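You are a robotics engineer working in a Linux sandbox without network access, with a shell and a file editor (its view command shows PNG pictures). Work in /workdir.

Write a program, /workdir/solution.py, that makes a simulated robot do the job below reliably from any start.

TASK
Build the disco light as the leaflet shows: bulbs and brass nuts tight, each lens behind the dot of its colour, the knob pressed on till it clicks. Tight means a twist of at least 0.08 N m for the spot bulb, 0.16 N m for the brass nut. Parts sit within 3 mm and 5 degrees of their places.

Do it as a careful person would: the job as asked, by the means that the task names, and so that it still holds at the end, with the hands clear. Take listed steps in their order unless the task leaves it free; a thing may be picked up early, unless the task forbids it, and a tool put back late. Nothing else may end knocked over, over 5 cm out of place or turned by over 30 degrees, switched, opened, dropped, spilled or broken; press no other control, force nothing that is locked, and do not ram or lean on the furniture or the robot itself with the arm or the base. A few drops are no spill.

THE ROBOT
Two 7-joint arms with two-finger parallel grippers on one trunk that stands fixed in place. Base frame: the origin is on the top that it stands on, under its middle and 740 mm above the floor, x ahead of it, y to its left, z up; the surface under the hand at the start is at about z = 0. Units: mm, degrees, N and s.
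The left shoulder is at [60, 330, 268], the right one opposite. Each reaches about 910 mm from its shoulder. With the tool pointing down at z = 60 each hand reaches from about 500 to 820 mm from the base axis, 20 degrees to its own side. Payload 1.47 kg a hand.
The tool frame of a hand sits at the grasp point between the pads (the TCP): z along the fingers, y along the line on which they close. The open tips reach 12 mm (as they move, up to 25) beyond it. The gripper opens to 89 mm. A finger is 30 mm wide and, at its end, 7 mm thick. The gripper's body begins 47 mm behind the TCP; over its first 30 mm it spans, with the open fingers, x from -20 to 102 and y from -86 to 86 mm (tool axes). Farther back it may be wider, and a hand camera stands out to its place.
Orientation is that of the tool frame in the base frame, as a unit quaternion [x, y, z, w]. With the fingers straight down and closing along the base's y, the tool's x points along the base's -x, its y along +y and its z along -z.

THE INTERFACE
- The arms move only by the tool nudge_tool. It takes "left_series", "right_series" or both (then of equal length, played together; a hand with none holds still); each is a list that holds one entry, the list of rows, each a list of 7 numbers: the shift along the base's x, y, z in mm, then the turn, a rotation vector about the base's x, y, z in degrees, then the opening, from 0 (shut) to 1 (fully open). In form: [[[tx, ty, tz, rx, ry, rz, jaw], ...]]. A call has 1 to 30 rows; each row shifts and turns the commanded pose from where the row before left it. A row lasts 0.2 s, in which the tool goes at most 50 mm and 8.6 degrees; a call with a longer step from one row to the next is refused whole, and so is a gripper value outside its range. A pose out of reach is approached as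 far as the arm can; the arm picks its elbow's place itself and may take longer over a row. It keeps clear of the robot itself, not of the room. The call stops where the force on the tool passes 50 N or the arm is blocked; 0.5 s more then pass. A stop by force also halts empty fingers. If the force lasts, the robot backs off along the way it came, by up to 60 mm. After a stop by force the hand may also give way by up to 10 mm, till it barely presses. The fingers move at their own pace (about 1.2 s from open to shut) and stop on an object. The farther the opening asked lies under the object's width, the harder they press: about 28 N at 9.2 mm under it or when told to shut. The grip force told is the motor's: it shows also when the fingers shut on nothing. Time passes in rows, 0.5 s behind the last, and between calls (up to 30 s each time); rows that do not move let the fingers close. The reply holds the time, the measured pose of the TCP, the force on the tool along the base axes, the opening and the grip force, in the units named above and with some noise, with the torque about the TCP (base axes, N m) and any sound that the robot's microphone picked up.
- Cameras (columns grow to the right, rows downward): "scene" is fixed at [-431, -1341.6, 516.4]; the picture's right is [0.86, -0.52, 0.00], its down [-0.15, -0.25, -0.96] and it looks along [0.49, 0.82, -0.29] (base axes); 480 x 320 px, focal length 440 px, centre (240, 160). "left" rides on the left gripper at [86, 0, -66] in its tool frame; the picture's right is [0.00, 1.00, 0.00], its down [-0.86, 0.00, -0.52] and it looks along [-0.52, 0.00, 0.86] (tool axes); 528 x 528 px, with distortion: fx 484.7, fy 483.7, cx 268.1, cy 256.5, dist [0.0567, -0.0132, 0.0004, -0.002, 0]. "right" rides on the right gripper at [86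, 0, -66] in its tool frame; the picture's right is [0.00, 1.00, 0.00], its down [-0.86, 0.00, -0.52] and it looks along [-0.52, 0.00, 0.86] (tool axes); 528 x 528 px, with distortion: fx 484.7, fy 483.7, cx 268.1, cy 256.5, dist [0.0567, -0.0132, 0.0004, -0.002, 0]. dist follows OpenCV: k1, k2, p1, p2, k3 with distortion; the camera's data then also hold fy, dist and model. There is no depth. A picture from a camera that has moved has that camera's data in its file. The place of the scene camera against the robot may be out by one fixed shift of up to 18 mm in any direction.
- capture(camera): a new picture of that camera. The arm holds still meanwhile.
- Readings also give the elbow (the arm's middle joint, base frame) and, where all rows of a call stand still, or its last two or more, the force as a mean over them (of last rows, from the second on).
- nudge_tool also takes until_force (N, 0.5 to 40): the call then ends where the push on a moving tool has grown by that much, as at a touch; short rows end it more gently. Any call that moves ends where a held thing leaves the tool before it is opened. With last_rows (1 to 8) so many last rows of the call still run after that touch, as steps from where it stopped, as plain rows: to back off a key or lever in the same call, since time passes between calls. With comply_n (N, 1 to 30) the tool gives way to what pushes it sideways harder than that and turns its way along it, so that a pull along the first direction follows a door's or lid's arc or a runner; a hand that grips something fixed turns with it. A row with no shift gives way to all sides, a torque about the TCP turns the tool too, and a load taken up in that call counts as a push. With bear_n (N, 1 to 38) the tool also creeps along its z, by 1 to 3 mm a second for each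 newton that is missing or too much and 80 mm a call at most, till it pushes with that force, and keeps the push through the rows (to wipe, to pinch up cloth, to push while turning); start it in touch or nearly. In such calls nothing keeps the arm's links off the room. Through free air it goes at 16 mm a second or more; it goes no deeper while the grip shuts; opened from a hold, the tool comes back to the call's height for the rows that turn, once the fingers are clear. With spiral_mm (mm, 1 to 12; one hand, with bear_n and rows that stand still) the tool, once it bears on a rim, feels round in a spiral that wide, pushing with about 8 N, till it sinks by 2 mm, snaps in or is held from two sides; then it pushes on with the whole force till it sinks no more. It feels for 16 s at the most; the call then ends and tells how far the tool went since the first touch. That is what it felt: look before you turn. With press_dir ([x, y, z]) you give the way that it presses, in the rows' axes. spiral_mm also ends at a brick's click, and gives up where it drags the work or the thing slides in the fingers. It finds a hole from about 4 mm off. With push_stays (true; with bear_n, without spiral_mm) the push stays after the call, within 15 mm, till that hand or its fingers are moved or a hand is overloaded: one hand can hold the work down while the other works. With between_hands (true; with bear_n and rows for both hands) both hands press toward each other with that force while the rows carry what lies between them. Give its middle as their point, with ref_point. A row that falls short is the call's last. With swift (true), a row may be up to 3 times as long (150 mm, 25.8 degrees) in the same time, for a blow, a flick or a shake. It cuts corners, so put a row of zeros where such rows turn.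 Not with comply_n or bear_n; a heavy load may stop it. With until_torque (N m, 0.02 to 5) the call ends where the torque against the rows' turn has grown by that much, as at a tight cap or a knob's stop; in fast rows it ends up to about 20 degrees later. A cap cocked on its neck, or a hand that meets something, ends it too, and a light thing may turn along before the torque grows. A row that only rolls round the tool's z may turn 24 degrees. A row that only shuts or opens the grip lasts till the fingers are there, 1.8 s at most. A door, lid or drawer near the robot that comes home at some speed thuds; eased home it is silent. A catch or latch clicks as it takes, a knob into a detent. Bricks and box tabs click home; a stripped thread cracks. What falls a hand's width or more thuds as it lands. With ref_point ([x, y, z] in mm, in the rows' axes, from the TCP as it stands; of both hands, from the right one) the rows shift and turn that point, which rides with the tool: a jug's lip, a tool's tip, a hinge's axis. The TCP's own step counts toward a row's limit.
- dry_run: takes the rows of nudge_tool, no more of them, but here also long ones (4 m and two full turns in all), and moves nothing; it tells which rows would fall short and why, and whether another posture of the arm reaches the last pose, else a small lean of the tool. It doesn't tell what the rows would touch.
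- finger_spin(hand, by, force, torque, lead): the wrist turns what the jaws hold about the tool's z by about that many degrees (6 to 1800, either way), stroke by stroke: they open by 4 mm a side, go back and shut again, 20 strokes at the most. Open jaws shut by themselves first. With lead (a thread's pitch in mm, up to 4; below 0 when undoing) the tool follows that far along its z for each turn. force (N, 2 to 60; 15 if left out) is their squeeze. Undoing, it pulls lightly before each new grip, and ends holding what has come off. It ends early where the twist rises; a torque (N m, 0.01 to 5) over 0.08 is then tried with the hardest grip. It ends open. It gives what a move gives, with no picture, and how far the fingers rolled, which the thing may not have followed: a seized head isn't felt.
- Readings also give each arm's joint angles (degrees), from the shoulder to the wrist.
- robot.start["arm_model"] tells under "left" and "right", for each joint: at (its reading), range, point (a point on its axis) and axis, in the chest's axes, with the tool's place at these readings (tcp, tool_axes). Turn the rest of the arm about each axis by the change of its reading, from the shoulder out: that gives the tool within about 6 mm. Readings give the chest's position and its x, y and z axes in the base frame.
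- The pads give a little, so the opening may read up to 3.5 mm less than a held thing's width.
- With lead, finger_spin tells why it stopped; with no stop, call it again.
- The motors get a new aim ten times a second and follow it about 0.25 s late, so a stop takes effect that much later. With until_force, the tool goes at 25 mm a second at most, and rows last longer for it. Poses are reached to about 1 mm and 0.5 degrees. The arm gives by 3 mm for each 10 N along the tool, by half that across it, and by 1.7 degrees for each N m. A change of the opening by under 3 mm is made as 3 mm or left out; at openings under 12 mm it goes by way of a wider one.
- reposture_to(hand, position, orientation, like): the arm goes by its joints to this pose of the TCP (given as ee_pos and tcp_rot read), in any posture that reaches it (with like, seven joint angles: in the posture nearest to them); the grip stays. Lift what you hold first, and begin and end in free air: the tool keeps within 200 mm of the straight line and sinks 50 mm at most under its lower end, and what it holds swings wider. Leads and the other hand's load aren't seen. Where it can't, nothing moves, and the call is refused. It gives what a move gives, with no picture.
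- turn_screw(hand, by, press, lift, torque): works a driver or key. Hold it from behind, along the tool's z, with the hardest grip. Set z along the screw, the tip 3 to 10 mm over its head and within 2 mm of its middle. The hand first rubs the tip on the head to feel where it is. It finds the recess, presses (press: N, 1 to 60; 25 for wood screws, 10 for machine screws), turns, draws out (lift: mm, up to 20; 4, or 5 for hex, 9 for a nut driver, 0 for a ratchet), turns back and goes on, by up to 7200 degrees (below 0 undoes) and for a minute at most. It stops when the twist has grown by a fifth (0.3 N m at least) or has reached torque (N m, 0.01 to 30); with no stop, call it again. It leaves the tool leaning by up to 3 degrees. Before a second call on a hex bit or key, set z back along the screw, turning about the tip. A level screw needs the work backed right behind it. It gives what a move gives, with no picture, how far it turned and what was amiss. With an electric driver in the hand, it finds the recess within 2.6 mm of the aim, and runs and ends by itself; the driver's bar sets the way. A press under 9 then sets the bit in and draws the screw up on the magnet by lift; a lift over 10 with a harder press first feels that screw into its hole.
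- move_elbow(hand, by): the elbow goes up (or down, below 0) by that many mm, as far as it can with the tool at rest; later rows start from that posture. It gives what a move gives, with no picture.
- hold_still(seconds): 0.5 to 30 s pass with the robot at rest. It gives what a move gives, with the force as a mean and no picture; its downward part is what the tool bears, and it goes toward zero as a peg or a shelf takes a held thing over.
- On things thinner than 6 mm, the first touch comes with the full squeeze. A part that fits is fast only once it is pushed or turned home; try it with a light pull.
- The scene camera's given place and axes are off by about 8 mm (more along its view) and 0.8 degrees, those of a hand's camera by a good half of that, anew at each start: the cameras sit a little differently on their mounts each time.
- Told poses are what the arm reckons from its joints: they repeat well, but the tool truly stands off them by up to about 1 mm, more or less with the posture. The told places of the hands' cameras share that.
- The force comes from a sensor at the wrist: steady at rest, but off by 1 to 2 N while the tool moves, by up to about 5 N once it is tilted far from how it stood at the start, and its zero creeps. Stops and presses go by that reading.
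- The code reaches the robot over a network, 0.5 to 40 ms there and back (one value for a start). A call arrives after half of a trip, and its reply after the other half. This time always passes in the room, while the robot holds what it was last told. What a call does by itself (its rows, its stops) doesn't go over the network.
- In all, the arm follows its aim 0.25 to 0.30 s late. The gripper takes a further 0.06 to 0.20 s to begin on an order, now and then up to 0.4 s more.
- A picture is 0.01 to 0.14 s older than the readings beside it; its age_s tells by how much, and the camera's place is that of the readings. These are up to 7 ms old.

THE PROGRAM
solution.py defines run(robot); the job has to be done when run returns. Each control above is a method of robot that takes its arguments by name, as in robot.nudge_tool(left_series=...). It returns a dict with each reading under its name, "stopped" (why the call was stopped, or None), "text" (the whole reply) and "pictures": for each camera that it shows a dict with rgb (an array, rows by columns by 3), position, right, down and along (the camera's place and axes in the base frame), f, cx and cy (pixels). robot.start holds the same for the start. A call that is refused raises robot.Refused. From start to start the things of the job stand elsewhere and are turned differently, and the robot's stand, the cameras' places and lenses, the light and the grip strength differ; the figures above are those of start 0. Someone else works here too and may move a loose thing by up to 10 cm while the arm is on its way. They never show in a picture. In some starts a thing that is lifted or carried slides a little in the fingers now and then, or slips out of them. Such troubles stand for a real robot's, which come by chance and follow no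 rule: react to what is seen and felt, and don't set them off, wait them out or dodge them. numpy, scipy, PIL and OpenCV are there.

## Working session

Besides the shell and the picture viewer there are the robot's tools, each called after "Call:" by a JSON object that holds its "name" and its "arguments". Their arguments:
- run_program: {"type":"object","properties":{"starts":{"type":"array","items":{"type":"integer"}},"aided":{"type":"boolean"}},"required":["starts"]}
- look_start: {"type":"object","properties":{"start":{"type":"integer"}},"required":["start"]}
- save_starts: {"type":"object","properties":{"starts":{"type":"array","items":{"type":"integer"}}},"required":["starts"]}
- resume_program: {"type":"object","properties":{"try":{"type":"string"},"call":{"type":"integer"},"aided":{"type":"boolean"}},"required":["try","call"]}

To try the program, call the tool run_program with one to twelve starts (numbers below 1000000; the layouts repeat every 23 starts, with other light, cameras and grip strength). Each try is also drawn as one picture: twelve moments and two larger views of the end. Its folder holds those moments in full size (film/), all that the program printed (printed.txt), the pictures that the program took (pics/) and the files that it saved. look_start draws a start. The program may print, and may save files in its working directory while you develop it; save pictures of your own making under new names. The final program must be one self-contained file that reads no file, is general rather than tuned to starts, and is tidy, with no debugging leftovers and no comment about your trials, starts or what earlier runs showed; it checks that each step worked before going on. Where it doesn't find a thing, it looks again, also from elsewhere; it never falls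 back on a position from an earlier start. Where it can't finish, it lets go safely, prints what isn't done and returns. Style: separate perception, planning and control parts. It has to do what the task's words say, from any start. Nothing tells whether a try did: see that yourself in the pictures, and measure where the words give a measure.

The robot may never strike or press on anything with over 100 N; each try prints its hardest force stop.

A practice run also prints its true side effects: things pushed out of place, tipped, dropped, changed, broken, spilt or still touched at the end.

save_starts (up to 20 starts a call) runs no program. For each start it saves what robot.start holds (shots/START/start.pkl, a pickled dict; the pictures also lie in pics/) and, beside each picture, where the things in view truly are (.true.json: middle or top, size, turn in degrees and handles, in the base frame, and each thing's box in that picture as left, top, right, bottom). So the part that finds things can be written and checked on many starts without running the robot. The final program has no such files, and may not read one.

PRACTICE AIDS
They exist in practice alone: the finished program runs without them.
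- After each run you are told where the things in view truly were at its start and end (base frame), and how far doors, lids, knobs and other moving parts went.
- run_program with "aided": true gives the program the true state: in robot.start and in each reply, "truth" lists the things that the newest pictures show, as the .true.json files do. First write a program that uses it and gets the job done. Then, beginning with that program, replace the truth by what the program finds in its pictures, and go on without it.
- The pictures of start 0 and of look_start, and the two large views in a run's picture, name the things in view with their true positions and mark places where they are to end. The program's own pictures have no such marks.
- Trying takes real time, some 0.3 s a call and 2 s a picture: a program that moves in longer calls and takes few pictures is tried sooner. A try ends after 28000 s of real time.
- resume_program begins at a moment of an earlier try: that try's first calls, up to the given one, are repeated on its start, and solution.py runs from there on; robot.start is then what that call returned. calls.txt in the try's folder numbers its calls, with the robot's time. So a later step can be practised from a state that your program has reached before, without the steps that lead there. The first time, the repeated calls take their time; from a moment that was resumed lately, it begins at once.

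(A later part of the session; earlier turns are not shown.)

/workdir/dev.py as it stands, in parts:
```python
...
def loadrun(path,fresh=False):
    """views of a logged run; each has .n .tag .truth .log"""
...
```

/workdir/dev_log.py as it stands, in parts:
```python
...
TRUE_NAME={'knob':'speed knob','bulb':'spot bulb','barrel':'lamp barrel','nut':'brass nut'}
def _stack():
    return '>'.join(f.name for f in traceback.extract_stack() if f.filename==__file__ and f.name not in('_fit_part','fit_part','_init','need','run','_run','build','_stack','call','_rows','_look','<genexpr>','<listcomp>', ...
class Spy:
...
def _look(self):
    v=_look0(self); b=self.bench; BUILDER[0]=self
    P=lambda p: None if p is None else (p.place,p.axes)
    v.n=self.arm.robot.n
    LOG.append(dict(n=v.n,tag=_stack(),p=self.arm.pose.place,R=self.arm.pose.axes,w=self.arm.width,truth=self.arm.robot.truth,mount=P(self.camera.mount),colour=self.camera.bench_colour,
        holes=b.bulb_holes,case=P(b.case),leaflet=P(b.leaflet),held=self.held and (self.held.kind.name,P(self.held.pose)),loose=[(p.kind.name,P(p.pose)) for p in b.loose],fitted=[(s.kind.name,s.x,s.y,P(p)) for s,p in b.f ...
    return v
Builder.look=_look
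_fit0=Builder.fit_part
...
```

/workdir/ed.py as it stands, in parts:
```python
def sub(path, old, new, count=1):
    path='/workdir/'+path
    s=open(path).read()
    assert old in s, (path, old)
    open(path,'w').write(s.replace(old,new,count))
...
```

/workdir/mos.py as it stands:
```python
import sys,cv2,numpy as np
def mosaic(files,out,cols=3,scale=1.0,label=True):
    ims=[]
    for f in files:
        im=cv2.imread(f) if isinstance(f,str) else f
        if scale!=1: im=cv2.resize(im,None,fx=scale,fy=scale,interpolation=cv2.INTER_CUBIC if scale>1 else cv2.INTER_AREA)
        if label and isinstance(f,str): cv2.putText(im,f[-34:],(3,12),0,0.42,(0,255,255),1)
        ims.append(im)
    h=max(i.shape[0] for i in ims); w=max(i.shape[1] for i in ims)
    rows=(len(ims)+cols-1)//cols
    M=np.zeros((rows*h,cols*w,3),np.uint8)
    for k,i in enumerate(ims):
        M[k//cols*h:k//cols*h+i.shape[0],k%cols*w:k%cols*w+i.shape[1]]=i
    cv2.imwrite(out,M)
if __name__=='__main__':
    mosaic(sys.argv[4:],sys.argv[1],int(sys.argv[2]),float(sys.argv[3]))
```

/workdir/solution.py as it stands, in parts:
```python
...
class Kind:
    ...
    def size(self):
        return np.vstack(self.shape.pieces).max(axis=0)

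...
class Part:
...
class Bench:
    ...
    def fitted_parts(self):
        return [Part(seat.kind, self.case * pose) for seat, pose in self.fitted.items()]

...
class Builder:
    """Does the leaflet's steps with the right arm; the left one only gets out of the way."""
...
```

```bash
cd /workdir; ls runs | tail -5; cat t2.py | head -40; python3 - <<'E'
exec(open('dev.py').read())
V,cam=loadrun('020_start1')
for v in V:
    if v.held:
        print(v.n,v.tag,v.held.kind.name,json.dumps(v.truth)[:1500]); break
E
cat ed.py build.py; ls runs/020_start1; tail -30 runs/020_start1/spy.txt | cut -c1-260
```

```text
018_start1
019_start1
019_start7
020_start1
020_start7
exec(open('dev.py').read())
for r in sys.argv[1:]:
    V,cam=loadrun(r)
    print(r,[round(float(np.median(np.sqrt(v.slopes[...,0]))),2) for v in V[::6]])
    ims=[]
    for v in V:
        if v.held:
            pose=v.tool*v.held.pose
            q,s=fit([v],v.held.kind.shape,pose,(0,1,2,4),reach=6); d=pose.inverse()*q
            print(v.n,v.held.kind.name,d.place,round(turn_vector(d.axes)[1],1),round(s,2),end=' | ' if v.tag!='put_on' or v.tool.place[2]>v.held.kind.entry+110 else '\n')
            if v.tag=='put_on' and v.tool.place[2]<v.held.kind.entry+110: ims.append(v)
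    print()
show([ims[i] for i in (0,1,4,7,10,11)],scale=0.95)
54 pick knob [{"name": "disco light case", "centre": [322.0, -253.0, 73.0], "size": [310.0, 130.0, 147.0], "yaw": -82.0, "tilt": 0, "foot_top_z": [0.0, 147.0]}, {"name": "lamp barrel", "centre": [358.0, -474.0, 38.0], "size": [52.0, 52.0, 76.0], "yaw": -1.0, "tilt": 0, "foot_top_z": [0.0, 76.0]}, {"name": "red lens", "centre": [287.0, -665.0, 14.0], "size": [52.0, 52.0, 29.0], "yaw": 18.0, "tilt": 0, "foot_top_z": [0.0, 29.0]}, {"name": "lamp barrel", "centre": [357.0, -548.0, 38.0], "size": [52.0, 52.0, 76.0], "yaw": 0.0, "tilt": 0, "foot_top_z": [0.0, 76.0]}, {"name": "green lens", "centre": [275.0, -465.0, 14.0], "size": [52.0, 52.0, 29.0], "yaw": 0.0, "tilt": 0, "foot_top_z": [0.0, 29.0]}, {"name": "lamp barrel", "centre": [409.0, -624.0, 38.0], "size": [52.0, 52.0, 76.0], "yaw": -16.0, "tilt": 0, "foot_top_z": [0.0, 76.0]}, {"name": "blue lens", "centre": [216.0, -560.0, 14.0], "size": [52.0, 52.0, 29.0], "yaw": 6.0, "tilt": 0, "foot_top_z": [0.0, 29.0]}, {"name": "front plate", "centre": [406.0, 106.0, 16.0], "size": [300.0, 58.0, 4.0], "yaw": -117.0, "tilt": 0, "foot_top_z": [14.0, 18.0]}, {"name": "spot bulb", "centre": [118.0, 84.0, 38.0], "size": [39.0, 39.0, 64.0], "yaw": 12.0, "tilt": 0, "foot_top_z": [6.0, 70.0]}, {"name": "spot bulb", "centre": [130.0, 25.0, 38.0], "size": [39.0, 39.0, 64.0], "yaw": 12.0, "tilt": 0, "foot_top_z": [6.0, 70.0]}, {"name": "spot bulb", "centre": [143.0, -34.0, 38.0], "size": [39.0, 39.0, 64.0], "yaw": 12.0, "tilt": 0, "foot_top_z": [6.0, 70.0]},
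def sub(path, old, new, count=1):
    path='/workdir/'+path
    s=open(path).read()
    assert old in s, (path, old)
    open(path,'w').write(s.replace(old,new,count))
def cut(path, start, end, new):
    """replace from start (inclusive) to end (exclusive)"""
    path='/workdir/'+path
    s=open(path).read(); i=s.index(start); j=s.index(end,i) if end else len(s)
    open(path,'w').write(s[:i]+new+s[j:])
import sys,glob
parts=sorted(glob.glob('src/*.py'))+sys.argv[1:]
open('solution.py','w').write(''.join(open(p).read() for p in parts))
calls.txt
film
film.png
log.pkl
pics
printed.txt
solution.py
spy.txt
354 t=771.0 nudge pick>move p=[94.9, -424.1, 63.2] F=[0.1, -0.4, 0.7] w=38.4 g=0.0 q=[-70, -23, -2, 171, 1, 67, 2]  
355 capture pick>look
356 t=773.0 nudge pick>feel>move p=[96.0, -424.9, 33.4] F=[0.1, -0.5, 0.7] w=38.4 g=0.1 q=[-70, -15, -3, 172, 1, 58, 2]  
357 t=774.4 nudge pick>grip p=[96.0, -424.9, 33.4] F=[0.0, -0.4, 0.7] w=23.9 g=28.3 q=[-70, -15, -3, 172, 1, 58, 2]  
358 capture pick>look
359 t=775.4 nudge pick>withdraw>move p=[96.0, -425.0, 63.3] F=[0.6, -1.1, 0.2] w=23.9 g=27.7 q=[-70, -23, -3, 171, 0, 67, 2]  
360 t=776.5 nudge pick>withdraw>move p=[109.2, -472.1, 133.5] F=[0.2, -0.9, 0.1] w=23.9 g=27.6 q=[-71, -24, -2, 158, 1, 82, 2]  
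361 capture look
362 t=778.8 repos put_on>travel>swing p=[254.3, -503.4, 204.2] F=[0.2, -0.8, -0.4] w=23.9 g=27.9 q=[-44, -9, 0, 131, 2, 93, 4]  
363 t=780.2 repos put_on>travel>swing p=[410.6, -403.7, 258.0] F=[-0.1, -0.5, -0.8] w=23.9 g=27.7 q=[-16, 7, 1, 104, 4, 104, 7]  
364 capture put_on>look
365 t=782.4 nudge put_on>move p=[365.6, -386.4, 188.1] F=[0.2, -0.8, -0.8] w=23.9 g=27.8 q=[-15, 1, 1, 122, 4, 91, 7]  
366 capture put_on>look
367 t=783.2 nudge put_on>move p=[366.7, -385.5, 183.0] F=[0.1, -0.6, -0.6] w=23.9 g=28.0 q=[-15, 2, 1, 123, 4, 90, 6]  
368 t=785.2 nudge put_on>feel>move p=[366.4, -386.3, 172.4] F=[0.4, -1.1, 0.1] w=23.9 g=28.0 q=[-15, 3, 1, 124, 4, 88, 6]  stopped in row 7 (right hand): the force on the tool changed by as much as was asked; the commanded pose now lies on the row's line, as f
369 t=786.3 nudge let_go>grip p=[366.0, -385.8, 172.6] F=[0.1, -0.7, -0.2] w=38.0 g=0.1 q=[-15, 3, 1, 124, 4, 88, 6]  
370 capture let_go>look
371 t=787.1 nudge let_go>withdraw>move p=[366.1, -385.6, 187.2] F=[0.1, -0.8, -0.7] w=38.0 g=0.0 q=[-15, 2, 1, 122, 4, 91, 6]  
372 t=788.3 nudge let_go>withdraw>move p=[411.5, -403.6, 257.4] F=[0.0, -0.3, -0.4] w=38.0 g=0.1 q=[-15, 7, 0, 104, 4, 104, 6]  
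373 t=791.1 repos travel>swing p=[360.6, -383.9, 283.4] F=[-0.2, 0.4, -0.1] w=38.0 g=0.0 q=[-9, -34, -1, 139, 0, 75, -78]  
374 t=792.2 nudge move p=[361.2, -383.7, 198.7] F=[-0.3, 0.8, 0.1] w=38.0 g=0.1 q=[-9, -31, -1, 150, -1, 61, -78]  
375 capture look
376 t=794.0 nudge feel>move p=[360.7, -383.6, 168.8] F=[-0.3, 0.8, 0.0] w=38.0 g=0.0 q=[-9, -29, -1, 154, -1, 55, -78]  
377 t=858.3 finge screw_down>spin p=[360.2, -384.3, 164.7] F=[-0.4, 0.8, -0.2] w=35.7 g=0.0 q=[-71, -52, 55, 152, 44, 70, 175] {'fingers rolled': 1190.0, 'strokes': 7} 
378 t=918.7 finge screw_down>spin p=[360.7, -384.7, 161.1] F=[-0.3, 0.8, -0.3] w=35.7 g=0.0 q=[-71, -52, 56, 152, 45, 69, 175] {'fingers rolled': 900.0, 'strokes': 6} 
379 t=957.6 finge screw_down>spin p=[360.4, -383.5, 160.5] F=[-0.3, 0.3, -0.4] w=35.7 g=0.1 q=[-36, -32, 25, 155, 16, 54, 72] {'fingers rolled': 290.0, 'strokes': 4} the twist at the wrist rose to the torque asked for
380 t=958.5 nudge screw_down>withdraw>move p=[359.8, -383.4, 190.7] F=[-0.1, 0.6, -0.5] w=35.7 g=0.0 q=[-36, -34, 24, 152, 16, 60, 72]  
381 t=959.7 nudge screw_down>withdraw>move p=[359.0, -383.9, 275.5] F=[-0.3, 0.7, -0.5] w=35.7 g=0.0 q=[-36, -38, 20, 140, 13, 75, 72]  
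382 capture look
383 t=962.1 repos travel>swing p=[88.4, -658.9, 400.3] F=[-0.3, 0.4, -0.6] w=35.7 g=0.1 q=[-82, -27, -2, 114, -1, 93, 1]  
```

```bash
cd /workdir; python3 - <<'E'
from ed import *
sub('dev_log.py',"    return v\nBuilder.look=_look","""    _watch(self,v)
    return v
_SEEN=set()
def _watch(self,v):
    T=self.arm.robot.truth or []; b=self.bench
    def near(part,pose):
        c=pose((0,0,part.kind.size[2]/2)); ts=[t for t in T if t['name']==TRUE_NAME.get(part.kind.name,part.kind.name)]
        return c,min(ts,key=lambda t:np.linalg.norm(np.array(t['centre'])-c),default=None)
    if self.held:
        pose=self.arm.pose*self.held.pose; c,t=near(self.held,pose)
        if t:
            d=self.arm.pose.axes.T@(np.array(t['centre'])-c)
            CALLS.append(f'     held off {d} tilt {t["tilt"]} vs {pose.tilt:.0f}')
            if np.abs(d).max()>2.2 or abs(t['tilt']-pose.tilt)>2.5: print(f'   HELD call {v.n} {_stack()} off {d} tilt {t["tilt"]} vs {pose.tilt:.0f}')
    if b.case and b.leaflet:
        for t in T:
            if t['name']=='disco light case':
                d=np.array(t['centre'])[:2]-b.case.place[:2]
                if np.abs(d).max()>2.5: print(f'   CASE off {d} call {v.n}')
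    for t in T:
        key=(t['name'],*[round(x/8) for x in t['centre']])
        if not _SEEN or not b.loose: continue
        if t['name'] in [TRUE_NAME.get(p.kind.name,p.kind.name) for p in b.loose] and key not in _SEEN:
            _SEEN.add(key)
            known=b.loose+b.fitted_parts()+([Part(self.held.kind,self.arm.pose*self.held.pose)] if self.held else [])
            dist=min(np.linalg.norm(p.pose((0,0,p.kind.size[2]/2))-t['centre']) for p in known if TRUE_NAME.get(p.kind.name,p.kind.name)==t['name'])
            if dist>6 and t['centre'][2]<55: print(f'   ASTRAY {t["name"]} {t["centre"]} tilt {t["tilt"]} by {dist:.0f} call {v.n} {_stack()}')
    _SEEN.add(0)
Builder.look=_look""")
sub('dev_log.py',"'_stack','call'","'_stack','_watch','call'")
E
python3 build.py dev_log.py; python3 -c "import ast;ast.parse(open('solution.py').read())"
```

```text
(no output)
```

Call:
{"name": "run_program", "arguments": {"starts": [0,2,3,5,11,22], "aided": true}}

```text
start 0: the program ran to its end; ended at 1002 s after 429 calls; force stops 0; side effects: none; picture: runs/021_start0/film.png
truly, at the start (base frame, mm): disco light case middle [256.0, -249.0, 73.0], turned -87.0 degrees; lamp barrel middle [375.0, -472.0, 38.0], turned -12.0 degrees; red lens middle [169.0, -585.0, 14.0], turned -22.0 degrees; lamp barrel middle [471.0, -552.0, 38.0], turned 29.0 degrees; green lens middle [275.0, -475.0, 14.0], turned 1.0 degrees; lamp barrel middle [371.0, -630.0, 38.0], turned 21.0 degrees; blue lens middle [283.0, -555.0, 14.0], turned -1.0 degrees; front plate middle [234.0, 118.0, 16.0], turned -78.0 degrees; spot bulb middle [112.0, 4.0, 38.0], turned 5.0 degrees; spot bulb middle [118.0, -56.0, 38.0], turned 5.0 degrees; brass nut middle [168.0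, -454.0, 8.0], turned -29.0 degrees; brass nut middle [159.0, -513.0, 8.0], turned -34.0 degrees; speed knob middle [139.0, -398.0, 10.0], turned 12.0 degrees; leaflet middle [527.0, -147.0, 133.0], turned -85.0 degrees; plate rest middle [234.0, 118.0, 7.0], turned -78.0 degrees; bulb block middle [118.0, -56.0, 13.0], turned -85.0 degrees
truly, at the end (base frame, mm): disco light case middle [256.0, -249.0, 73.0], turned -87.0 degrees; lamp barrel middle [272.0, -173.0, 88.0], turned 65.0 degrees; red lens middle [272.0, -173.0, 132.0], turned 86.0 degrees; lamp barrel middle [276.0, -249.0, 88.0], turned 107.0 degrees; green lens middle [277.0, -248.0, 132.0], turned 35.0 degrees; lamp barrel middle [280.0, -323.0, 88.0], turned 39.0 degrees; blue lens middle [280.0, -324.0, 132.0], turned 47.0 degrees; front plate middle [276.0, -248.0, 131.0], turned -87.0 degrees; brass nut middle [283.0, -383.0, 141.0], turned 108.0 degrees; brass nut middle [268.0, -113.0, 141.0], turned -8.0 degrees; speed knob middle [216.0, -289.0, 62.0], turned 104.0 degrees; leaflet middle [527.0, -147.0, 133.0], turned -85.0 degrees
-- knob x=37.5 call 44 t=52.7 cpu=26
   plan [ 138.82 -399.  ] lean 35 cost 30
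   plan [ 139.02 -399.41] lean 35 cost 30
   plan [ 138.87 -399.25] lean 35 cost 30
   plan [ 138.87 -399.1 ] lean 35 cost 30
-- bulb x=75 call 125 t=187.5 cpu=39
   plan [117.65 -55.47] lean 0 cost 10
-- bulb x=0 call 148 t=284.2 cpu=40
   plan [112.13   4.09] lean 0 cost 1
-- bulb x=-75 call 173 t=382.9 cpu=42
   plan [ 123.21 -115.28] lean 0 cost 12
-- barrel x=75 call 195 t=476.0 cpu=43
   plan [ 371.57 -631.35] lean 0 cost 1
-- barrel x=0 call 220 t=505.9 cpu=44
   plan [ 471.2  -552.84] lean 0 cost 0
-- barrel x=-75 call 243 t=532.5 cpu=45
   plan [ 375.13 -473.13] lean 0 cost 0
-- blue lens x=75 call 267 t=559.9 cpu=46
   plan [ 282.61 -556.37] lean 0 cost 5
-- green lens x=0 call 290 t=581.5 cpu=48
   plan [ 274.93 -476.46] lean 0 cost 5
-- red lens x=-75 call 315 t=604.3 cpu=50
   plan [ 168.86 -586.24] lean 0 cost 5
-- front plate x=0 call 340 t=628.6 cpu=52
   plan [234.49 118.27] lean 0 cost 6
-- nut x=-135 call 362 t=649.3 cpu=52
   plan [ 159.72 -513.86] lean 10 cost 14
-- nut x=135 call 396 t=841.0 cpu=56
   plan [ 168.76 -454.39] lean 20 cost 18
! 426 t=996.8 finge screw_down>spin p=[283.6, -382.7, 163.8] F=[0.3, -0.4, 0.3] w=23.1 g=27.9 q=[-77, -83, 52, 162, 52, 93, 175] {'fingers rolled': 0.0, 'strokes': 0} the wrist has no room to roll
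! 427 t=998.9 finge screw_down>spin p=[283.6, -382.7, 163.8] F=[0.4, -0.4, 0.3] w=23.1 g=27.7 q=[-77, -83, 52, 162, 52, 93, 175] {'fingers rolled': 0.0, 'strokes': 0} the wrist has no room to roll
   SETBACK ('the nut did not come tight',) screw_down call 429
Not done: the nut did not come tight

start 2: the program ran to its end; ended at 974 s after 384 calls; force stops 0; side effects: none; picture: runs/021_start2/film.png
truly, at the start (base frame, mm): disco light case middle [324.0, -247.0, 73.0], turned -88.0 degrees; lamp barrel middle [454.0, -453.0, 38.0], turned -20.0 degrees; red lens middle [272.0, -653.0, 14.0], turned 20.0 degrees; lamp barrel middle [462.0, -558.0, 38.0], turned 15.0 degrees; green lens middle [309.0, -449.0, 14.0], turned 7.0 degrees; lamp barrel middle [387.0, -640.0, 38.0], turned 7.0 degrees; blue lens middle [336.0, -530.0, 14.0], turned 14.0 degrees; front plate middle [286.0, 125.0, 16.0], turned -82.0 degrees; spot bulb middle [132.0, 38.0, 38.0], turned -8.0 degrees; spot bulb middle [124.0, -21.0, 38.0], turned -8.0 degrees; spot bulb middle [115.0, -80.0, 38.0], turned -8.0 degrees; brass nut middle [126.0, -412.0, 8.0], turned 7.0 degrees; brass nut middle [177.0, -615.0, 8.0], turned -30.0 degrees; speed knob middle [244.0, -457.0, 10.0], turned 11.0 degrees; leaflet middle [581.0, -133.0, 133.0], turned -80.0 degrees; plate rest middle [286.0, 125.0, 7.0], turned -82.0 degrees
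truly, at the end (base frame, mm): disco light case middle [323.0, -247.0, 73.0], turned -88.0 degrees; lamp barrel middle [341.0, -170.0, 88.0], turned 42.0 degrees; red lens middle [340.0, -171.0, 132.0], turned 126.0 degrees; lamp barrel middle [347.0, -321.0, 88.0], turned 18.0 degrees; green lens middle [343.0, -246.0, 132.0], turned 70.0 degrees; lamp barrel middle [344.0, -245.0, 88.0], turned 100.0 degrees; blue lens middle [346.0, -321.0, 132.0], turned 46.0 degrees; front plate middle [343.0, -246.0, 131.0], turned -88.0 degrees; brass nut middle [349.0, -381.0, 141.0], turned -31.0 degrees; speed knob middle [283.0, -286.0, 62.0], turned 58.0 degrees
-- knob x=37.5 call 43 t=56.1 cpu=26
   plan [ 243.96 -456.92] lean 10 cost 17
-- bulb x=75 call 74 t=113.1 cpu=30
   plan [115.11 -80.24] lean 0 cost 10
-- bulb x=0 call 97 t=210.0 cpu=32
   plan [131.87  38.67] lean 0 cost 0
-- bulb x=-75 call 121 t=307.9 cpu=33
   plan [123.5  -20.92] lean 0 cost 11
-- barrel x=75 call 144 t=404.6 cpu=34
   plan [ 462.   -558.21] lean 0 cost 1
-- barrel x=0 call 168 t=431.4 cpu=35
   plan [ 386.94 -640.31] lean 0 cost 0
-- barrel x=-75 call 193 t=462.2 cpu=36
   plan [ 454.42 -453.5 ] lean 0 cost 0
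-- blue lens x=75 call 216 t=488.0 cpu=37
   plan [ 336.47 -531.01] lean 0 cost 5
-- green lens x=0 call 239 t=509.0 cpu=39
   plan [ 308.86 -448.92] lean 0 cost 6
-- red lens x=-75 call 264 t=531.8 cpu=41
   plan [ 272.31 -654.18] lean 0 cost 5
-- front plate x=0 call 290 t=559.4 cpu=42
   plan [286.16 125.56] lean 0 cost 6
-- nut x=-135 call 315 t=588.2 cpu=43
   plan [ 176.84 -615.28] lean 0 cost 9
-- nut x=135 call 349 t=781.0 cpu=46
   plan [ 126.54 -412.1 ] lean 35 cost 25

start 3: the program ran to its end; ended at 521 s after 202 calls; force stops 0; side effects: chaser barrel1 is still touched; picture: runs/021_start3/film.png
truly, at the start (base frame, mm): disco light case middle [335.0, -248.0, 73.0], turned -81.0 degrees; lamp barrel middle [373.0, -465.0, 38.0], turned 17.0 degrees; red lens middle [300.0, -618.0, 14.0], turned -3.0 degrees; lamp barrel middle [426.0, -569.0, 38.0], turned 1.0 degrees; green lens middle [184.0, -345.0, 14.0], turned 15.0 degrees; lamp barrel middle [377.0, -645.0, 38.0], turned -20.0 degrees; blue lens middle [280.0, -510.0, 14.0], turned 3.0 degrees; front plate middle [374.0, 116.0, 16.0], turned -82.0 degrees; spot bulb middle [157.0, 53.0, 38.0], turned 17.0 degrees; spot bulb middle [175.0, -5.0, 38.0], turned 17.0 degrees; spot bulb middle [192.0, -62.0, 38.0], turned 17.0 degrees; brass nut middle [112.0, -447.0, 8.0], turned -31.0 degrees; brass nut middle [126.0, -512.0, 8.0], turned 22.0 degrees; speed knob middle [241.0, -450.0, 10.0], turned 20.0 degrees; leaflet middle [569.0, -179.0, 133.0], turned -94.0 degrees; plate rest middle [374.0, 116.0, 7.0], turned -82.0 degrees
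truly, at the end (base frame, mm): disco light case middle [335.0, -248.0, 73.0], turned -81.0 degrees; lamp barrel middle [373.0, -465.0, 38.0], turned 17.0 degrees; red lens middle [300.0, -618.0, 14.0], turned -3.0 degrees; lamp barrel middle [353.0, -244.0, 153.0], turned 89.0 degrees; green lens middle [184.0, -345.0, 14.0], turned 15.0 degrees; lamp barrel middle [367.0, -318.0, 88.0], turned 4.0 degrees; blue lens middle [280.0, -510.0, 14.0], turned 3.0 degrees; front plate middle [374.0, 116.0, 16.0], turned -82.0 degrees; spot bulb middle [367.0, -319.0, 82.0], turned 48.0 degrees; spot bulb middle [354.0, -245.0, 82.0], turned 34.0 degrees; spot bulb middle [342.0, -171.0, 82.0], turned 72.0 degrees; brass nut middle [112.0, -447.0, 8.0], turned -31.0 degrees; brass nut middle [126.0, -512.0, 8.0], turned 22.0 degrees; leaflet middle [569.0, -179.0, 133.0], turned -94.0 degrees; bulb block middle [175.0, -5.0, 13.0], turned -73.0 degrees; plate rest middle [374.0, 116.0, 7.0], turned -82.0 degrees
-- knob x=37.5 call 45 t=57.6 cpu=26
   plan [ 240.97 -449.32] lean 10 cost 17
-- bulb x=75 call 74 t=110.7 cpu=30
   plan [156.98  53.53] lean 0 cost 10
-- bulb x=0 call 99 t=211.7 cpu=32
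   plan [174.33  -3.96] lean 0 cost 0
-- bulb x=-75 call 124 t=309.7 cpu=34
   plan [191.69 -61.41] lean 0 cost 10
-- barrel x=75 call 147 t=405.7 cpu=35
   plan [ 376.53 -644.85] lean 0 cost 1
-- barrel x=0 call 171 t=434.7 cpu=36
   plan [ 425.88 -568.65] lean 0 cost 1
   HELD call 183  off [-0.17  0.51  4.6 ] tilt 0 vs 0
   HELD call 185 put_on off [-0.28  0.58  4.4 ] tilt 0 vs 0
   HELD call 187 put_on off [-0.53 -0.46  4.7 ] tilt 0 vs 0
   SETBACK ('the barrel does not go on',) put_on call 202
Not done: the barrel does not go on

start 5: the program ran to its end; ended at 593 s after 332 calls; force stops 0; side effects: none; picture: runs/021_start5/film.png
truly, at the start (base frame, mm): disco light case middle [317.0, -252.0, 73.0], turned -79.0 degrees; lamp barrel middle [401.0, -469.0, 38.0], turned -6.0 degrees; red lens middle [234.0, -669.0, 14.0], turned 33.0 degrees; lamp barrel middle [372.0, -552.0, 38.0], turned 16.0 degrees; green lens middle [162.0, -375.0, 14.0], turned 26.0 degrees; lamp barrel middle [462.0, -641.0, 38.0], turned 9.0 degrees; blue lens middle [286.0, -499.0, 14.0], turned 11.0 degrees; front plate middle [437.0, 100.0, 16.0], turned -84.0 degrees; spot bulb middle [122.0, 92.0, 38.0], turned 16.0 degrees; spot bulb middle [138.0, 34.0, 38.0], turned 16.0 degrees; spot bulb middle [154.0, -24.0, 38.0], turned 16.0 degrees; brass nut middle [169.0, -512.0, 8.0], turned 34.0 degrees; brass nut middle [179.0, -576.0, 8.0], turned 2.0 degrees; speed knob middle [199.0, -454.0, 10.0], turned 20.0 degrees; plate rest middle [437.0, 100.0, 7.0], turned -84.0 degrees; bulb block middle [138.0, 34.0, 13.0], turned -74.0 degrees
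truly, at the end (base frame, mm): disco light case middle [316.0, -251.0, 73.0], turned -79.0 degrees; lamp barrel middle [336.0, -247.0, 88.0], turned 65.0 degrees; red lens middle [321.0, -174.0, 132.0], turned 105.0 degrees; lamp barrel middle [351.0, -321.0, 88.0], turned 27.0 degrees; green lens middle [336.0, -247.0, 132.0], turned 102.0 degrees; lamp barrel middle [321.0, -174.0, 88.0], turned 110.0 degrees; blue lens middle [350.0, -321.0, 132.0], turned 51.0 degrees; front plate middle [336.0, -248.0, 131.0], turned -79.0 degrees; brass nut middle [169.0, -512.0, 8.0], turned 34.0 degrees; brass nut middle [318.0, -474.0, 8.0], turned 93.0 degrees; speed knob middle [282.0, -296.0, 62.0], turned 75.0 degrees; leaflet middle [592.0, -375.0, 133.0], turned -89.0 degrees
-- knob x=37.5 call 46 t=53.0 cpu=25
   plan [ 198.23 -454.47] lean 20 cost 21
-- bulb x=75 call 76 t=106.6 cpu=29
   plan [153.26 -23.79] lean 0 cost 10
-- bulb x=0 call 101 t=203.9 cpu=31
   plan [137.11  33.98] lean 0 cost 0
-- bulb x=-75 call 126 t=301.7 cpu=32
   plan [120.96  91.84] lean 0 cost 10
-- barrel x=75 call 149 t=398.0 cpu=34
   plan [ 371.19 -551.78] lean 0 cost 1
-- barrel x=0 call 173 t=424.2 cpu=35
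   plan [ 400.35 -469.1 ] lean 0 cost 1
-- barrel x=-75 call 197 t=450.3 cpu=36
   plan [ 461.97 -640.79] lean 0 cost 0
-- blue lens x=75 call 223 t=480.7 cpu=37
   plan [ 284.82 -499.12] lean 0 cost 5
-- green lens x=0 call 247 t=502.9 cpu=38
   plan [ 160.78 -375.29] lean 35 cost 20
   HELD call 256 pick off [ 2.49 -0.28 -1.44] tilt 0 vs 0
-- red lens x=-75 call 271 t=528.6 cpu=42
   plan [ 233.25 -668.76] lean 0 cost 5
-- front plate x=0 call 295 t=552.7 cpu=43
   plan [435.9   99.85] lean 0 cost 7
-- nut x=-135 call 318 t=576.5 cpu=44
   plan [ 178.14 -575.68] lean 0 cost 9
! 331 t=592.1 repos put_on>travel>swing p=[317.3, -473.8, 184.6] F=[0.2, 0.0, -0.6] w=18.4 g=1.5 q=[-28, -33, -1, 154, 0, 59, -13] {'heard': 'thud'} 
! 332 t=592.7 repos put_on>travel>swing p=[317.6, -473.8, 184.5] F=[0.4, -0.3, -0.1] w=12.0 g=0.1 q=[-29, -33, 0, 154, 0, 59, -13]  stopped (right hand): the held thing left the tool; the commanded pose is now the measured one
   SETBACK ('the arm was stopped on its way',) put_on>travel call 332
Not done: the arm was stopped on its way

start 11: the program ran to its end; ended at 1062 s after 421 calls; force stops 0; side effects: none; picture: runs/021_start11/film.png
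truly, at the start (base frame, mm): disco light case middle [308.0, -190.0, 73.0], turned -40.0 degrees; lamp barrel middle [526.0, -282.0, 38.0], turned 44.0 degrees; red lens middle [499.0, -508.0, 14.0], turned 57.0 degrees; lamp barrel middle [577.0, -359.0, 38.0], turned 45.0 degrees; green lens middle [449.0, -341.0, 14.0], turned 51.0 degrees; lamp barrel middle [658.0, -319.0, 38.0], turned 48.0 degrees; blue lens middle [532.0, -429.0, 14.0], turned 50.0 degrees; front plate middle [101.0, 104.0, 16.0], turned -56.0 degrees; spot bulb middle [9.0, -143.0, 38.0], turned 53.0 degrees; spot bulb middle [57.0, -179.0, 38.0], turned 53.0 degrees; spot bulb middle [105.0, -215.0, 38.0], turned 53.0 degrees; brass nut middle [312.0, -472.0, 8.0], turned 37.0 degrees; brass nut middle [414.0, -487.0, 8.0], turned 39.0 degrees; speed knob middle [296.0, -397.0, 10.0], turned 54.0 degrees; leaflet middle [558.0, -7.0, 133.0], turned -29.0 degrees
truly, at the end (base frame, mm): disco light case middle [308.0, -190.0, 73.0], turned -40.0 degrees; lamp barrel middle [263.0, -127.0, 88.0], turned 55.0 degrees; red lens middle [264.0, -126.0, 132.0], turned 122.0 degrees; lamp barrel middle [321.0, -175.0, 88.0], turned 51.0 degrees; green lens middle [321.0, -175.0, 132.0], turned 116.0 degrees; lamp barrel middle [379.0, -223.0, 88.0], turned 53.0 degrees; blue lens middle [379.0, -222.0, 132.0], turned 70.0 degrees; front plate middle [321.0, -175.0, 131.0], turned -40.0 degrees; brass nut middle [217.0, -89.0, 141.0], turned 7.0 degrees; brass nut middle [424.0, -261.0, 141.0], turned -9.0 degrees; speed knob middle [310.0, -247.0, 62.0], turned 90.0 degrees
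-- knob x=37.5 call 45 t=54.1 cpu=26
   plan [ 295.88 -397.11] lean 0 cost 12
-- bulb x=75 call 73 t=107.2 cpu=29
   plan [   8.64 -142.67] lean 10 cost 25
-- bulb x=0 call 107 t=227.8 cpu=40
   plan [  56.39 -178.63] lean 20 cost 29
-- bulb x=-75 call 140 t=343.4 cpu=49
   plan [ 104.53 -214.78] lean 27 cost 31
-- barrel x=75 call 172 t=449.8 cpu=52
   plan [ 657.87 -319.91] lean 0 cost 0
-- barrel x=0 call 196 t=479.2 cpu=53
   plan [ 577.4  -358.99] lean 0 cost 0
-- barrel x=-75 call 219 t=505.1 cpu=54
   plan [ 526.31 -282.4 ] lean 0 cost 1
   ASTRAY lamp barrel [608.0, -328.0, 38.0] tilt 0 by 93 call 224 pick
   plan [ 607.79 -328.6 ] lean 0 cost 1
-- blue lens x=75 call 256 t=548.7 cpu=55
   plan [ 532.01 -429.86] lean 0 cost 5
-- green lens x=0 call 280 t=573.0 cpu=57
   plan [ 448.76 -341.11] lean 0 cost 5
-- red lens x=-75 call 304 t=594.0 cpu=59
   plan [ 498.98 -508.14] lean 0 cost 5
-- front plate x=0 call 329 t=618.4 cpu=60
   plan [101.38 104.64] lean 0 cost 13
-- nut x=-135 call 353 t=643.4 cpu=61
   plan [ 311.91 -471.68] lean 0 cost 10
-- nut x=135 call 387 t=833.4 cpu=65
   plan [ 413.65 -487.55] lean 0 cost 9

start 22: the program ran to its end; ended at 149 s after 108 calls; force stops 0; side effects: none; picture: runs/021_start22/film.png
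truly, at the start (base frame, mm): disco light case middle [203.0, -202.0, 73.0], turned -87.0 degrees; lamp barrel middle [320.0, -425.0, 38.0], turned -7.0 degrees; red lens middle [191.0, -586.0, 14.0], turned -22.0 degrees; lamp barrel middle [307.0, -510.0, 38.0], turned 4.0 degrees; green lens middle [341.0, -332.0, 14.0], turned 11.0 degrees; lamp barrel middle [392.0, -588.0, 38.0], turned 26.0 degrees; blue lens middle [209.0, -468.0, 14.0], turned 6.0 degrees; front plate middle [316.0, 169.0, 16.0], turned -104.0 degrees; spot bulb middle [165.0, 142.0, 38.0], turned 6.0 degrees; spot bulb middle [172.0, 82.0, 38.0], turned 6.0 degrees; spot bulb middle [179.0, 22.0, 38.0], turned 6.0 degrees; brass nut middle [149.0, -492.0, 8.0], turned 13.0 degrees; brass nut middle [59.0, -498.0, 8.0], turned 27.0 degrees; speed knob middle [135.0, -398.0, 10.0], turned -10.0 degrees; leaflet middle [539.0, -267.0, 133.0], turned -82.0 degrees; plate rest middle [316.0, 169.0, 7.0], turned -104.0 degrees
truly, at the end (base frame, mm): disco light case middle [203.0, -202.0, 73.0], turned -87.0 degrees; lamp barrel middle [320.0, -425.0, 38.0], turned -7.0 degrees; red lens middle [191.0, -586.0, 14.0], turned -22.0 degrees; lamp barrel middle [307.0, -510.0, 38.0], turned 4.0 degrees; green lens middle [341.0, -332.0, 14.0], turned 11.0 degrees; lamp barrel middle [392.0, -588.0, 38.0], turned 26.0 degrees; blue lens middle [209.0, -468.0, 14.0], turned 6.0 degrees; front plate middle [316.0, 169.0, 16.0], turned -104.0 degrees; spot bulb middle [165.0, 142.0, 38.0], turned 6.0 degrees; spot bulb middle [172.0, 82.0, 38.0], turned 6.0 degrees; spot bulb middle [179.0, 22.0, 38.0], turned 6.0 degrees; brass nut middle [149.0, -492.0, 8.0], turned 13.0 degrees; brass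 nut middle [59.0, -498.0, 8.0], turned 27.0 degrees; speed knob middle [135.0, -398.0, 10.0], turned -10.0 degrees; leaflet middle [539.0, -267.0, 133.0], turned -82.0 degrees
-- knob x=37.5 call 45 t=57.8 cpu=27
   plan [ 134.62 -398.66] lean 35 cost 32
   plan [ 134.45 -398.3 ] lean 35 cost 32
   plan [ 134.47 -398.57] lean 35 cost 32
   plan [ 134.99 -398.57] lean 35 cost 31
   SETBACK ('the knob could not be taken',)  call 108
Not done: the knob could not be taken
```

```bash
cd /workdir; sed -n '/^46 /,/^68 /p' runs/021_start22/spy.txt | cut -c1-250; echo; sed -n '/^178 /,/^203 /p' runs/021_start3/spy.txt | cut -c1-330
```

```text
46 t=82.2 nudge pick>grip p=[247.4, -164.3, 215.4] F=[0.1, 0.3, 0.6] w=34.4 g=0.0 q=[38, -46, 3, 156, 2, 70, 118]  
47 t=83.6 nudge pick>travel>move p=[247.1, -164.8, 254.9] F=[0.1, 0.3, 0.2] w=34.4 g=0.1 q=[38, -47, 2, 150, 2, 76, 118]  
48 t=85.1 repos pick>travel>swing p=[284.4, -309.0, 216.5] F=[-0.1, 1.2, 0.7] w=34.4 g=0.1 q=[1, -40, 1, 151, 4, 80, 82]  
49 t=86.6 repos pick>travel>swing p=[230.0, -426.5, 186.5] F=[0.0, 1.3, 0.3] w=34.4 g=0.0 q=[-36, -34, 0, 153, 6, 84, 48]  
50 t=88.0 repos pick>travel>swing p=[134.8, -475.6, 165.6] F=[0.8, 1.4, -0.6] w=34.4 g=0.0 q=[-72, -27, -3, 154, 8, 87, 13]  
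51 t=89.0 nudge pick>travel>move p=[135.2, -452.7, 132.9] F=[0.4, 1.0, -0.8] w=34.4 g=0.0 q=[-72, -29, -2, 161, 8, 82, 13]  
52 capture pick>look
53 t=90.2 nudge pick>move p=[135.0, -414.6, 78.5] F=[0.3, 1.2, -0.7] w=34.4 g=0.0 q=[-69, -28, -1, 172, 11, 70, 13]  
54 capture pick>look
55 t=91.0 nudge pick>feel>move p=[134.9, -414.6, 78.7] F=[0.3, 1.3, -0.8] w=34.4 g=0.1 q=[-69, -28, -1, 172, 11, 70, 13]  
56 t=92.4 nudge pick>grip p=[134.9, -414.7, 78.7] F=[0.4, 1.0, -0.8] w=9.2 g=0.0 q=[-69, -28, -1, 172, 11, 70, 13]  
57 t=93.5 nudge pick>grip p=[134.9, -414.6, 78.6] F=[0.2, 1.2, -0.7] w=35.2 g=0.1 q=[-69, -28, -1, 172, 11, 70, 13]  
58 t=94.5 nudge pick>withdraw>move p=[134.5, -413.9, 108.4] F=[0.5, 1.4, -0.7] w=35.2 g=0.1 q=[-70, -35, -2, 170, 10, 79, 14]  
59 t=95.7 nudge pick>withdraw>move p=[134.7, -462.9, 178.9] F=[0.3, 1.5, -1.1] w=35.2 g=0.1 q=[-72, -32, -3, 155, 8, 91, 14]  
60 t=97.8 repos look_for>look_from>travel>swing p=[265.7, -594.6, 391.2] F=[0.0, -0.3, 0.0] w=35.2 g=0.1 q=[-51, -37, -1, 127, -1, 78, 1]  
61 capture look_for>look_from>look
62 t=99.9 repos look_for>look_from>travel>swing p=[343.6, -508.3, 392.0] F=[0.4, -0.2, 0.0] w=35.2 g=0.1 q=[-32, -37, 0, 126, 0, 78, 0]  
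63 capture look_for>look_from>look
64 t=102.8 nudge pick>grip p=[343.6, -508.4, 391.8] F=[0.3, -0.6, -0.1] w=35.2 g=0.0 q=[-32, -37, 0, 126, 0, 78, 0]  
65 t=104.6 repos pick>travel>swing p=[134.6, -452.2, 132.3] F=[0.5, 1.7, -0.5] w=35.2 g=0.1 q=[-71, -28, -3, 161, 8, 82, 13]  
66 capture pick>look
67 t=105.8 nudge pick>move p=[134.7, -414.5, 79.3] F=[0.6, 1.4, -0.5] w=35.2 g=0.1 q=[-69, -28, -2, 171, 11, 71, 13]  
68 capture pick>look

178 t=443.5 nudge pick>feel>move p=[426.6, -568.7, 70.6] F=[-0.4, 0.4, -0.1] w=66.0 g=0.2 q=[-30, 9, -3, 135, 1, 36, -4]  
179 t=444.9 nudge pick>grip p=[426.6, -568.7, 70.7] F=[-0.4, 0.4, 0.5] w=51.1 g=26.9 q=[-30, 9, -3, 135, 1, 36, -4]  
180 capture pick>look
     held off [-0.22  0.54  0.  ] tilt 0 vs 0
181 t=445.9 nudge pick>withdraw>move p=[426.5, -568.8, 106.3] F=[-0.6, -0.1, -0.9] w=51.1 g=26.7 q=[-30, 4, -3, 134, 0, 42, -4]  
182 t=447.1 nudge pick>withdraw>move p=[425.6, -568.8, 191.3] F=[-0.2, -0.1, -1.0] w=50.9 g=26.2 q=[-30, -4, -3, 127, 0, 56, -3]  
183 capture look
     held off [-0.17  0.51  4.6 ] tilt 0 vs 0
184 t=449.1 repos put_on>travel>swing p=[354.7, -243.3, 278.1] F=[-0.1, 0.1, -1.3] w=50.9 g=26.5 q=[16, -34, 0, 139, 0, 75, -38]  
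185 capture put_on>look
     held off [-0.28  0.58  4.4 ] tilt 0 vs 0
186 t=450.3 nudge put_on>move p=[354.7, -244.7, 193.4] F=[-0.4, -0.2, -1.0] w=50.9 g=26.0 q=[16, -31, 0, 151, 0, 60, -38]  
187 capture put_on>look
     held off [-0.53 -0.46  4.7 ] tilt 0 vs 0
188 t=451.2 nudge put_on>move p=[353.7, -244.0, 188.0] F=[-0.2, 0.1, -0.8] w=50.9 g=26.6 q=[16, -30, 0, 152, 0, 58, -38]  
189 t=457.7 nudge put_on>feel>move p=[354.4, -244.3, 127.7] F=[-0.3, 0.0, -0.9] w=50.9 g=25.4 q=[16, -24, 0, 158, 0, 46, -38]  
190 t=459.2 nudge put_on>feel>move p=[355.0, -244.2, 125.0] F=[-0.1, -0.4, 0.1] w=50.9 g=26.1 q=[16, -23, 0, 158, 0, 45, -38]  stopped in row 5 (right hand): the force on the tool changed by as much as was asked; the commanded pose now lies on the row's line, as far along as the tool got
191 t=476.4 nudge put_on>seek_hole p=[353.1, -244.7, 124.8] F=[5.3, 0.6, 6.7] w=50.9 g=26.6 q=[16, -25, 0, 160, 0, 44, -39]  
192 t=477.6 nudge put_on>move p=[348.4, -245.7, 182.9] F=[0.2, -0.2, -1.0] w=50.9 g=25.8 q=[16, -32, 0, 154, 0, 58, -39]  
193 t=478.3 nudge put_on>move p=[354.6, -243.9, 187.7] F=[-0.3, -0.2, -1.1] w=50.9 g=26.1 q=[16, -30, 0, 152, 0, 58, -38]  
194 t=484.9 nudge put_on>feel>move p=[354.1, -244.2, 127.3] F=[0.2, -0.1, -0.8] w=50.9 g=26.3 q=[16, -24, 0, 158, 0, 46, -38]  
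195 t=486.3 nudge put_on>feel>move p=[355.1, -243.7, 124.4] F=[0.0, -0.1, -0.2] w=50.9 g=26.2 q=[16, -23, 0, 158, 0, 45, -38]  stopped in row 4 (right hand): the force on the tool changed by as much as was asked; the commanded pose now lies on the row's line, as far along as the tool got
196 t=503.5 nudge put_on>seek_hole p=[355.3, -244.8, 123.7] F=[-3.2, 1.2, 9.2] w=50.9 g=26.5 q=[16, -24, -1, 159, 1, 44, -40]  
197 t=504.7 nudge put_on>move p=[354.5, -245.7, 183.9] F=[-0.1, 0.2, -0.8] w=50.9 g=26.1 q=[16, -30, -1, 153, 1, 57, -39]  
198 t=505.6 nudge put_on>move p=[354.1, -244.4, 185.3] F=[0.4, -0.2, -1.4] w=50.9 g=26.2 q=[16, -30, 0, 152, 0, 58, -38]  
199 t=512.1 nudge put_on>feel>move p=[354.3, -244.6, 125.6] F=[1.2, 0.6, -1.0] w=50.9 g=25.7 q=[16, -23, 0, 158, 0, 45, -39]  
200 t=513.4 nudge put_on>feel>move p=[354.6, -244.8, 123.8] F=[0.1, 0.5, 0.0] w=50.9 g=26.2 q=[16, -23, 0, 158, 0, 45, -39]  stopped in row 4 (right hand): the force on the tool changed by as much as was asked; the commanded pose now lies on the row's line, as far along as the tool got
201 t=520.0 nudge put_on>seek_hole p=[354.4, -243.0, 123.9] F=[0.4, -0.1, 0.9] w=50.9 g=26.1 q=[16, -23, 0, 158, 0, 45, -38]  stopped in row 5 (right hand): it sank and bears again, or is held from two sides; the commanded pose is now the measured one
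202 t=521.2 nudge put_on>move p=[353.4, -242.9, 188.1] F=[-0.1, 0.1, -1.3] w=50.9 g=26.3 q=[16, -30, 0, 152, 0, 59, -38]  
```

```bash
cd /workdir; sed -n '/^324 /,/^333 /p' runs/021_start5/spy.txt | cut -c1-250; echo;  grep -n "finge" runs/021_start0/spy.txt | cut -c1-290; grep -n "finge" runs/021_start2/spy.txt | cut -c1-290; grep -n "finge" runs/021_start11/spy.txt | cut -c1-290
```

```text
324 capture pick>look
325 t=587.2 nudge pick>feel>move p=[178.4, -575.7, 28.9] F=[0.2, -0.3, -0.3] w=37.2 g=0.1 q=[-62, -10, -2, 169, -2, 21, -3]  
326 t=588.5 nudge pick>grip p=[178.4, -575.5, 28.7] F=[0.1, 0.0, 0.1] w=24.0 g=28.4 q=[-62, -10, -2, 169, -2, 21, -3]  
327 capture pick>look
     held off [0.51 0.56 0.  ] tilt 0 vs 0
328 t=589.5 nudge pick>withdraw>move p=[178.5, -575.7, 59.5] F=[0.1, -0.3, -0.2] w=24.0 g=28.0 q=[-62, -19, -2, 168, -2, 30, -3]  
329 t=590.6 nudge pick>withdraw>move p=[178.3, -575.3, 144.2] F=[-0.1, -0.2, -0.4] w=24.0 g=27.9 q=[-63, -34, -1, 162, -1, 52, -4]  
330 capture look
     held off [0.73 0.58 0.5 ] tilt 0 vs 0
331 t=592.1 repos put_on>travel>swing p=[317.3, -473.8, 184.6] F=[0.2, 0.0, -0.6] w=18.4 g=1.5 q=[-28, -33, -1, 154, 0, 59, -13] {'heard': 'thud'} 
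332 t=592.7 repos put_on>travel>swing p=[317.6, -473.8, 184.5] F=[0.4, -0.3, -0.1] w=12.0 g=0.1 q=[-29, -33, 0, 154, 0, 59, -13]  stopped (right hand): the held thing left the tool; the commanded pose is now the measured one

153:145 t=282.3 finge screw_down>spin p=[281.0, -322.7, 120.2] F=[-0.2, -0.4, -0.1] w=57.6 g=0.2 q=[-5, -47, 8, 173, 8, 54, 25] {'fingers rolled': 1068.0, 'strokes': 8} the twist at the wrist rose to the torque asked for
182:170 t=380.8 finge screw_down>spin p=[276.7, -247.7, 120.6] F=[-0.3, -0.2, 0.1] w=57.1 g=0.1 q=[8, -43, 15, 170, 13, 53, 36] {'fingers rolled': 1053.0, 'strokes': 8} the twist at the wrist rose to the torque asked for
208:192 t=474.1 finge screw_down>spin p=[272.4, -172.9, 120.2] F=[-0.2, -0.2, 0.0] w=57.1 g=0.1 q=[18, -34, 20, 165, 14, 49, 36] {'fingers rolled': 1068.0, 'strokes': 8} the twist at the wrist rose to the torque asked for
439:391 t=745.4 finge screw_down>spin p=[268.2, -113.1, 167.1] F=[-0.2, -0.5, 0.2] w=35.5 g=0.1 q=[-8, -47, 50, 153, 38, 66, 172] {'fingers rolled': 1180.0, 'strokes': 7} 
440:392 t=805.9 finge screw_down>spin p=[268.4, -113.0, 165.5] F=[-0.3, 0.0, 0.1] w=35.5 g=0.0 q=[-7, -47, 50, 154, 38, 65, 172] {'fingers rolled': 900.0, 'strokes': 6} 
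441:393 t=838.8 finge screw_down>spin p=[268.9, -113.1, 164.4] F=[-0.4, -0.2, 0.5] w=35.5 g=0.0 q=[26, -32, 20, 156, 13, 54, 31] {'fingers rolled': 183.0, 'strokes': 4} the twist at the wrist rose to the torque asked for
476:424 t=933.6 finge screw_down>spin p=[285.0, -382.9, 165.8] F=[0.0, -0.1, 0.5] w=35.5 g=0.2 q=[-48, -57, 33, 165, 29, 70, 148] {'fingers rolled': 1150.0, 'strokes': 7} 
477:425 t=994.1 finge screw_down>spin p=[283.6, -382.7, 163.8] F=[0.5, -0.2, 0.3] w=35.5 g=0.2 q=[-77, -83, 52, 162, 52, 93, 175] {'fingers rolled': 950.0, 'strokes': 6} 
478:426 t=996.8 finge screw_down>spin p=[283.6, -382.7, 163.8] F=[0.3, -0.4, 0.3] w=23.1 g=27.9 q=[-77, -83, 52, 162, 52, 93, 175] {'fingers rolled': 0.0, 'strokes': 0} the wrist has no room to roll
479:427 t=998.9 finge screw_down>spin p=[283.6, -382.7, 163.8] F=[0.4, -0.4, 0.3] w=23.1 g=27.7 q=[-77, -83, 52, 162, 52, 93, 175] {'fingers rolled': 0.0, 'strokes': 0} the wrist has no room to roll
102:94 t=207.9 finge screw_down>spin p=[347.2, -320.8, 120.1] F=[-0.3, 0.1, -0.1] w=57.6 g=0.0 q=[-10, -27, 13, 161, 7, 46, 44] {'fingers rolled': 1087.0, 'strokes': 8} the twist at the wrist rose to the torque asked for
130:118 t=306.0 finge screw_down>spin p=[344.0, -245.6, 121.2] F=[-0.2, 0.3, -0.4] w=57.6 g=0.0 q=[0, -26, 18, 160, 10, 46, 54] {'fingers rolled': 1057.0, 'strokes': 8} the twist at the wrist rose to the torque asked for
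157:141 t=402.4 finge screw_down>spin p=[341.5, -171.3, 121.1] F=[0.0, 0.0, -0.2] w=57.2 g=0.0 q=[5, -21, 25, 155, 13, 44, 36] {'fingers rolled': 1077.0, 'strokes': 8} the twist at the wrist rose to the torque asked for
392:344 t=685.5 finge screw_down>spin p=[338.2, -111.0, 165.2] F=[0.0, 0.1, -0.2] w=35.6 g=0.0 q=[-16, -29, 52, 145, 27, 57, 175] {'fingers rolled': 1180.0, 'strokes': 7} 
393:345 t=746.3 finge screw_down>spin p=[338.0, -111.2, 162.6] F=[-0.2, 0.4, -0.3] w=35.6 g=0.0 q=[-18, -29, 53, 145, 28, 57, 175] {'fingers rolled': 900.0, 'strokes': 6} 
394:346 t=778.9 finge screw_down>spin p=[338.6, -111.0, 162.0] F=[-0.3, 0.4, -0.3] w=35.6 g=0.1 q=[14, -19, 24, 146, 10, 52, 26] {'fingers rolled': 182.0, 'strokes': 4} the twist at the wrist rose to the torque asked for
430:378 t=881.4 finge screw_down>spin p=[348.6, -381.1, 168.2] F=[-0.2, 0.3, -0.1] w=36.0 g=0.0 q=[-64, -50, 50, 154, 39, 68, 176] {'fingers rolled': 1180.0, 'strokes': 7} 
431:379 t=941.8 finge screw_down>spin p=[348.4, -380.6, 166.2] F=[-0.4, 0.2, -0.1] w=36.4 g=0.1 q=[-64, -50, 50, 155, 40, 68, 175] {'fingers rolled': 900.0, 'strokes': 6} 
432:380 t=968.7 finge screw_down>spin p=[348.8, -380.7, 166.0] F=[-0.1, 0.2, -0.1] w=35.6 g=0.1 q=[-43, -37, 32, 156, 22, 58, 108] {'fingers rolled': 148.0, 'strokes': 3} the twist at the wrist rose to the torque asked for
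112:104 t=225.6 finge screw_down>spin p=[377.9, -222.8, 121.8] F=[-0.3, -0.2, 0.0] w=56.3 g=0.1 q=[9, -17, 10, 154, 3, 43, -3] {'fingers rolled': 1057.0, 'strokes': 8} the twist at the wrist rose to the torque asked for
149:137 t=341.2 finge screw_down>spin p=[320.8, -175.1, 121.0] F=[0.1, -0.1, -0.3] w=56.8 g=0.1 q=[13, -25, 19, 159, 11, 45, 17] {'fingers rolled': 1072.0, 'strokes': 8} the twist at the wrist rose to the torque asked for
185:169 t=447.8 finge screw_down>spin p=[263.1, -126.8, 120.7] F=[0.1, 0.0, 0.1] w=56.3 g=0.0 q=[29, -28, 17, 162, 11, 46, 3] {'fingers rolled': 1057.0, 'strokes': 8} the twist at the wrist rose to the torque asked for
430:382 t=737.7 finge screw_down>spin p=[216.6, -89.1, 165.0] F=[-0.2, 0.2, -0.2] w=35.6 g=0.0 q=[2, -53, 51, 155, 42, 70, 171] {'fingers rolled': 1160.0, 'strokes': 7} 
431:383 t=798.3 finge screw_down>spin p=[216.7, -88.7, 162.5] F=[-0.2, 0.2, 0.0] w=35.6 g=0.0 q=[1, -53, 52, 156, 42, 69, 172] {'fingers rolled': 900.0, 'strokes': 6} 
432:384 t=831.3 finge screw_down>spin p=[216.8, -88.7, 161.6] F=[-0.1, 0.4, 0.0] w=35.6 g=0.1 q=[41, -34, 16, 158, 11, 55, -1] {'fingers rolled': 207.0, 'strokes': 4} the twist at the wrist rose to the torque asked for
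466:414 t=926.6 finge screw_down>spin p=[424.1, -261.6, 166.6] F=[-0.4, -0.1, -0.2] w=35.6 g=0.2 q=[-55, -31, 62, 141, 33, 60, 175] {'fingers rolled': 1200.0, 'strokes': 7} 
467:415 t=987.3 finge screw_down>spin p=[424.3, -261.8, 163.4] F=[-0.4, 0.4, -0.1] w=35.6 g=0.0 q=[-55, -31, 61, 142, 34, 58, 175] {'fingers rolled': 900.0, 'strokes': 6} 
468:416 t=1055.3 finge screw_down>spin p=[424.4, -261.3, 161.0] F=[-0.4, 0.3, -0.1] w=35.6 g=0.1 q=[-42, -22, 50, 142, 22, 54, 50] {'fingers rolled': 365.0, 'strokes': 9} the twist at the wrist rose to the torque asked for
```

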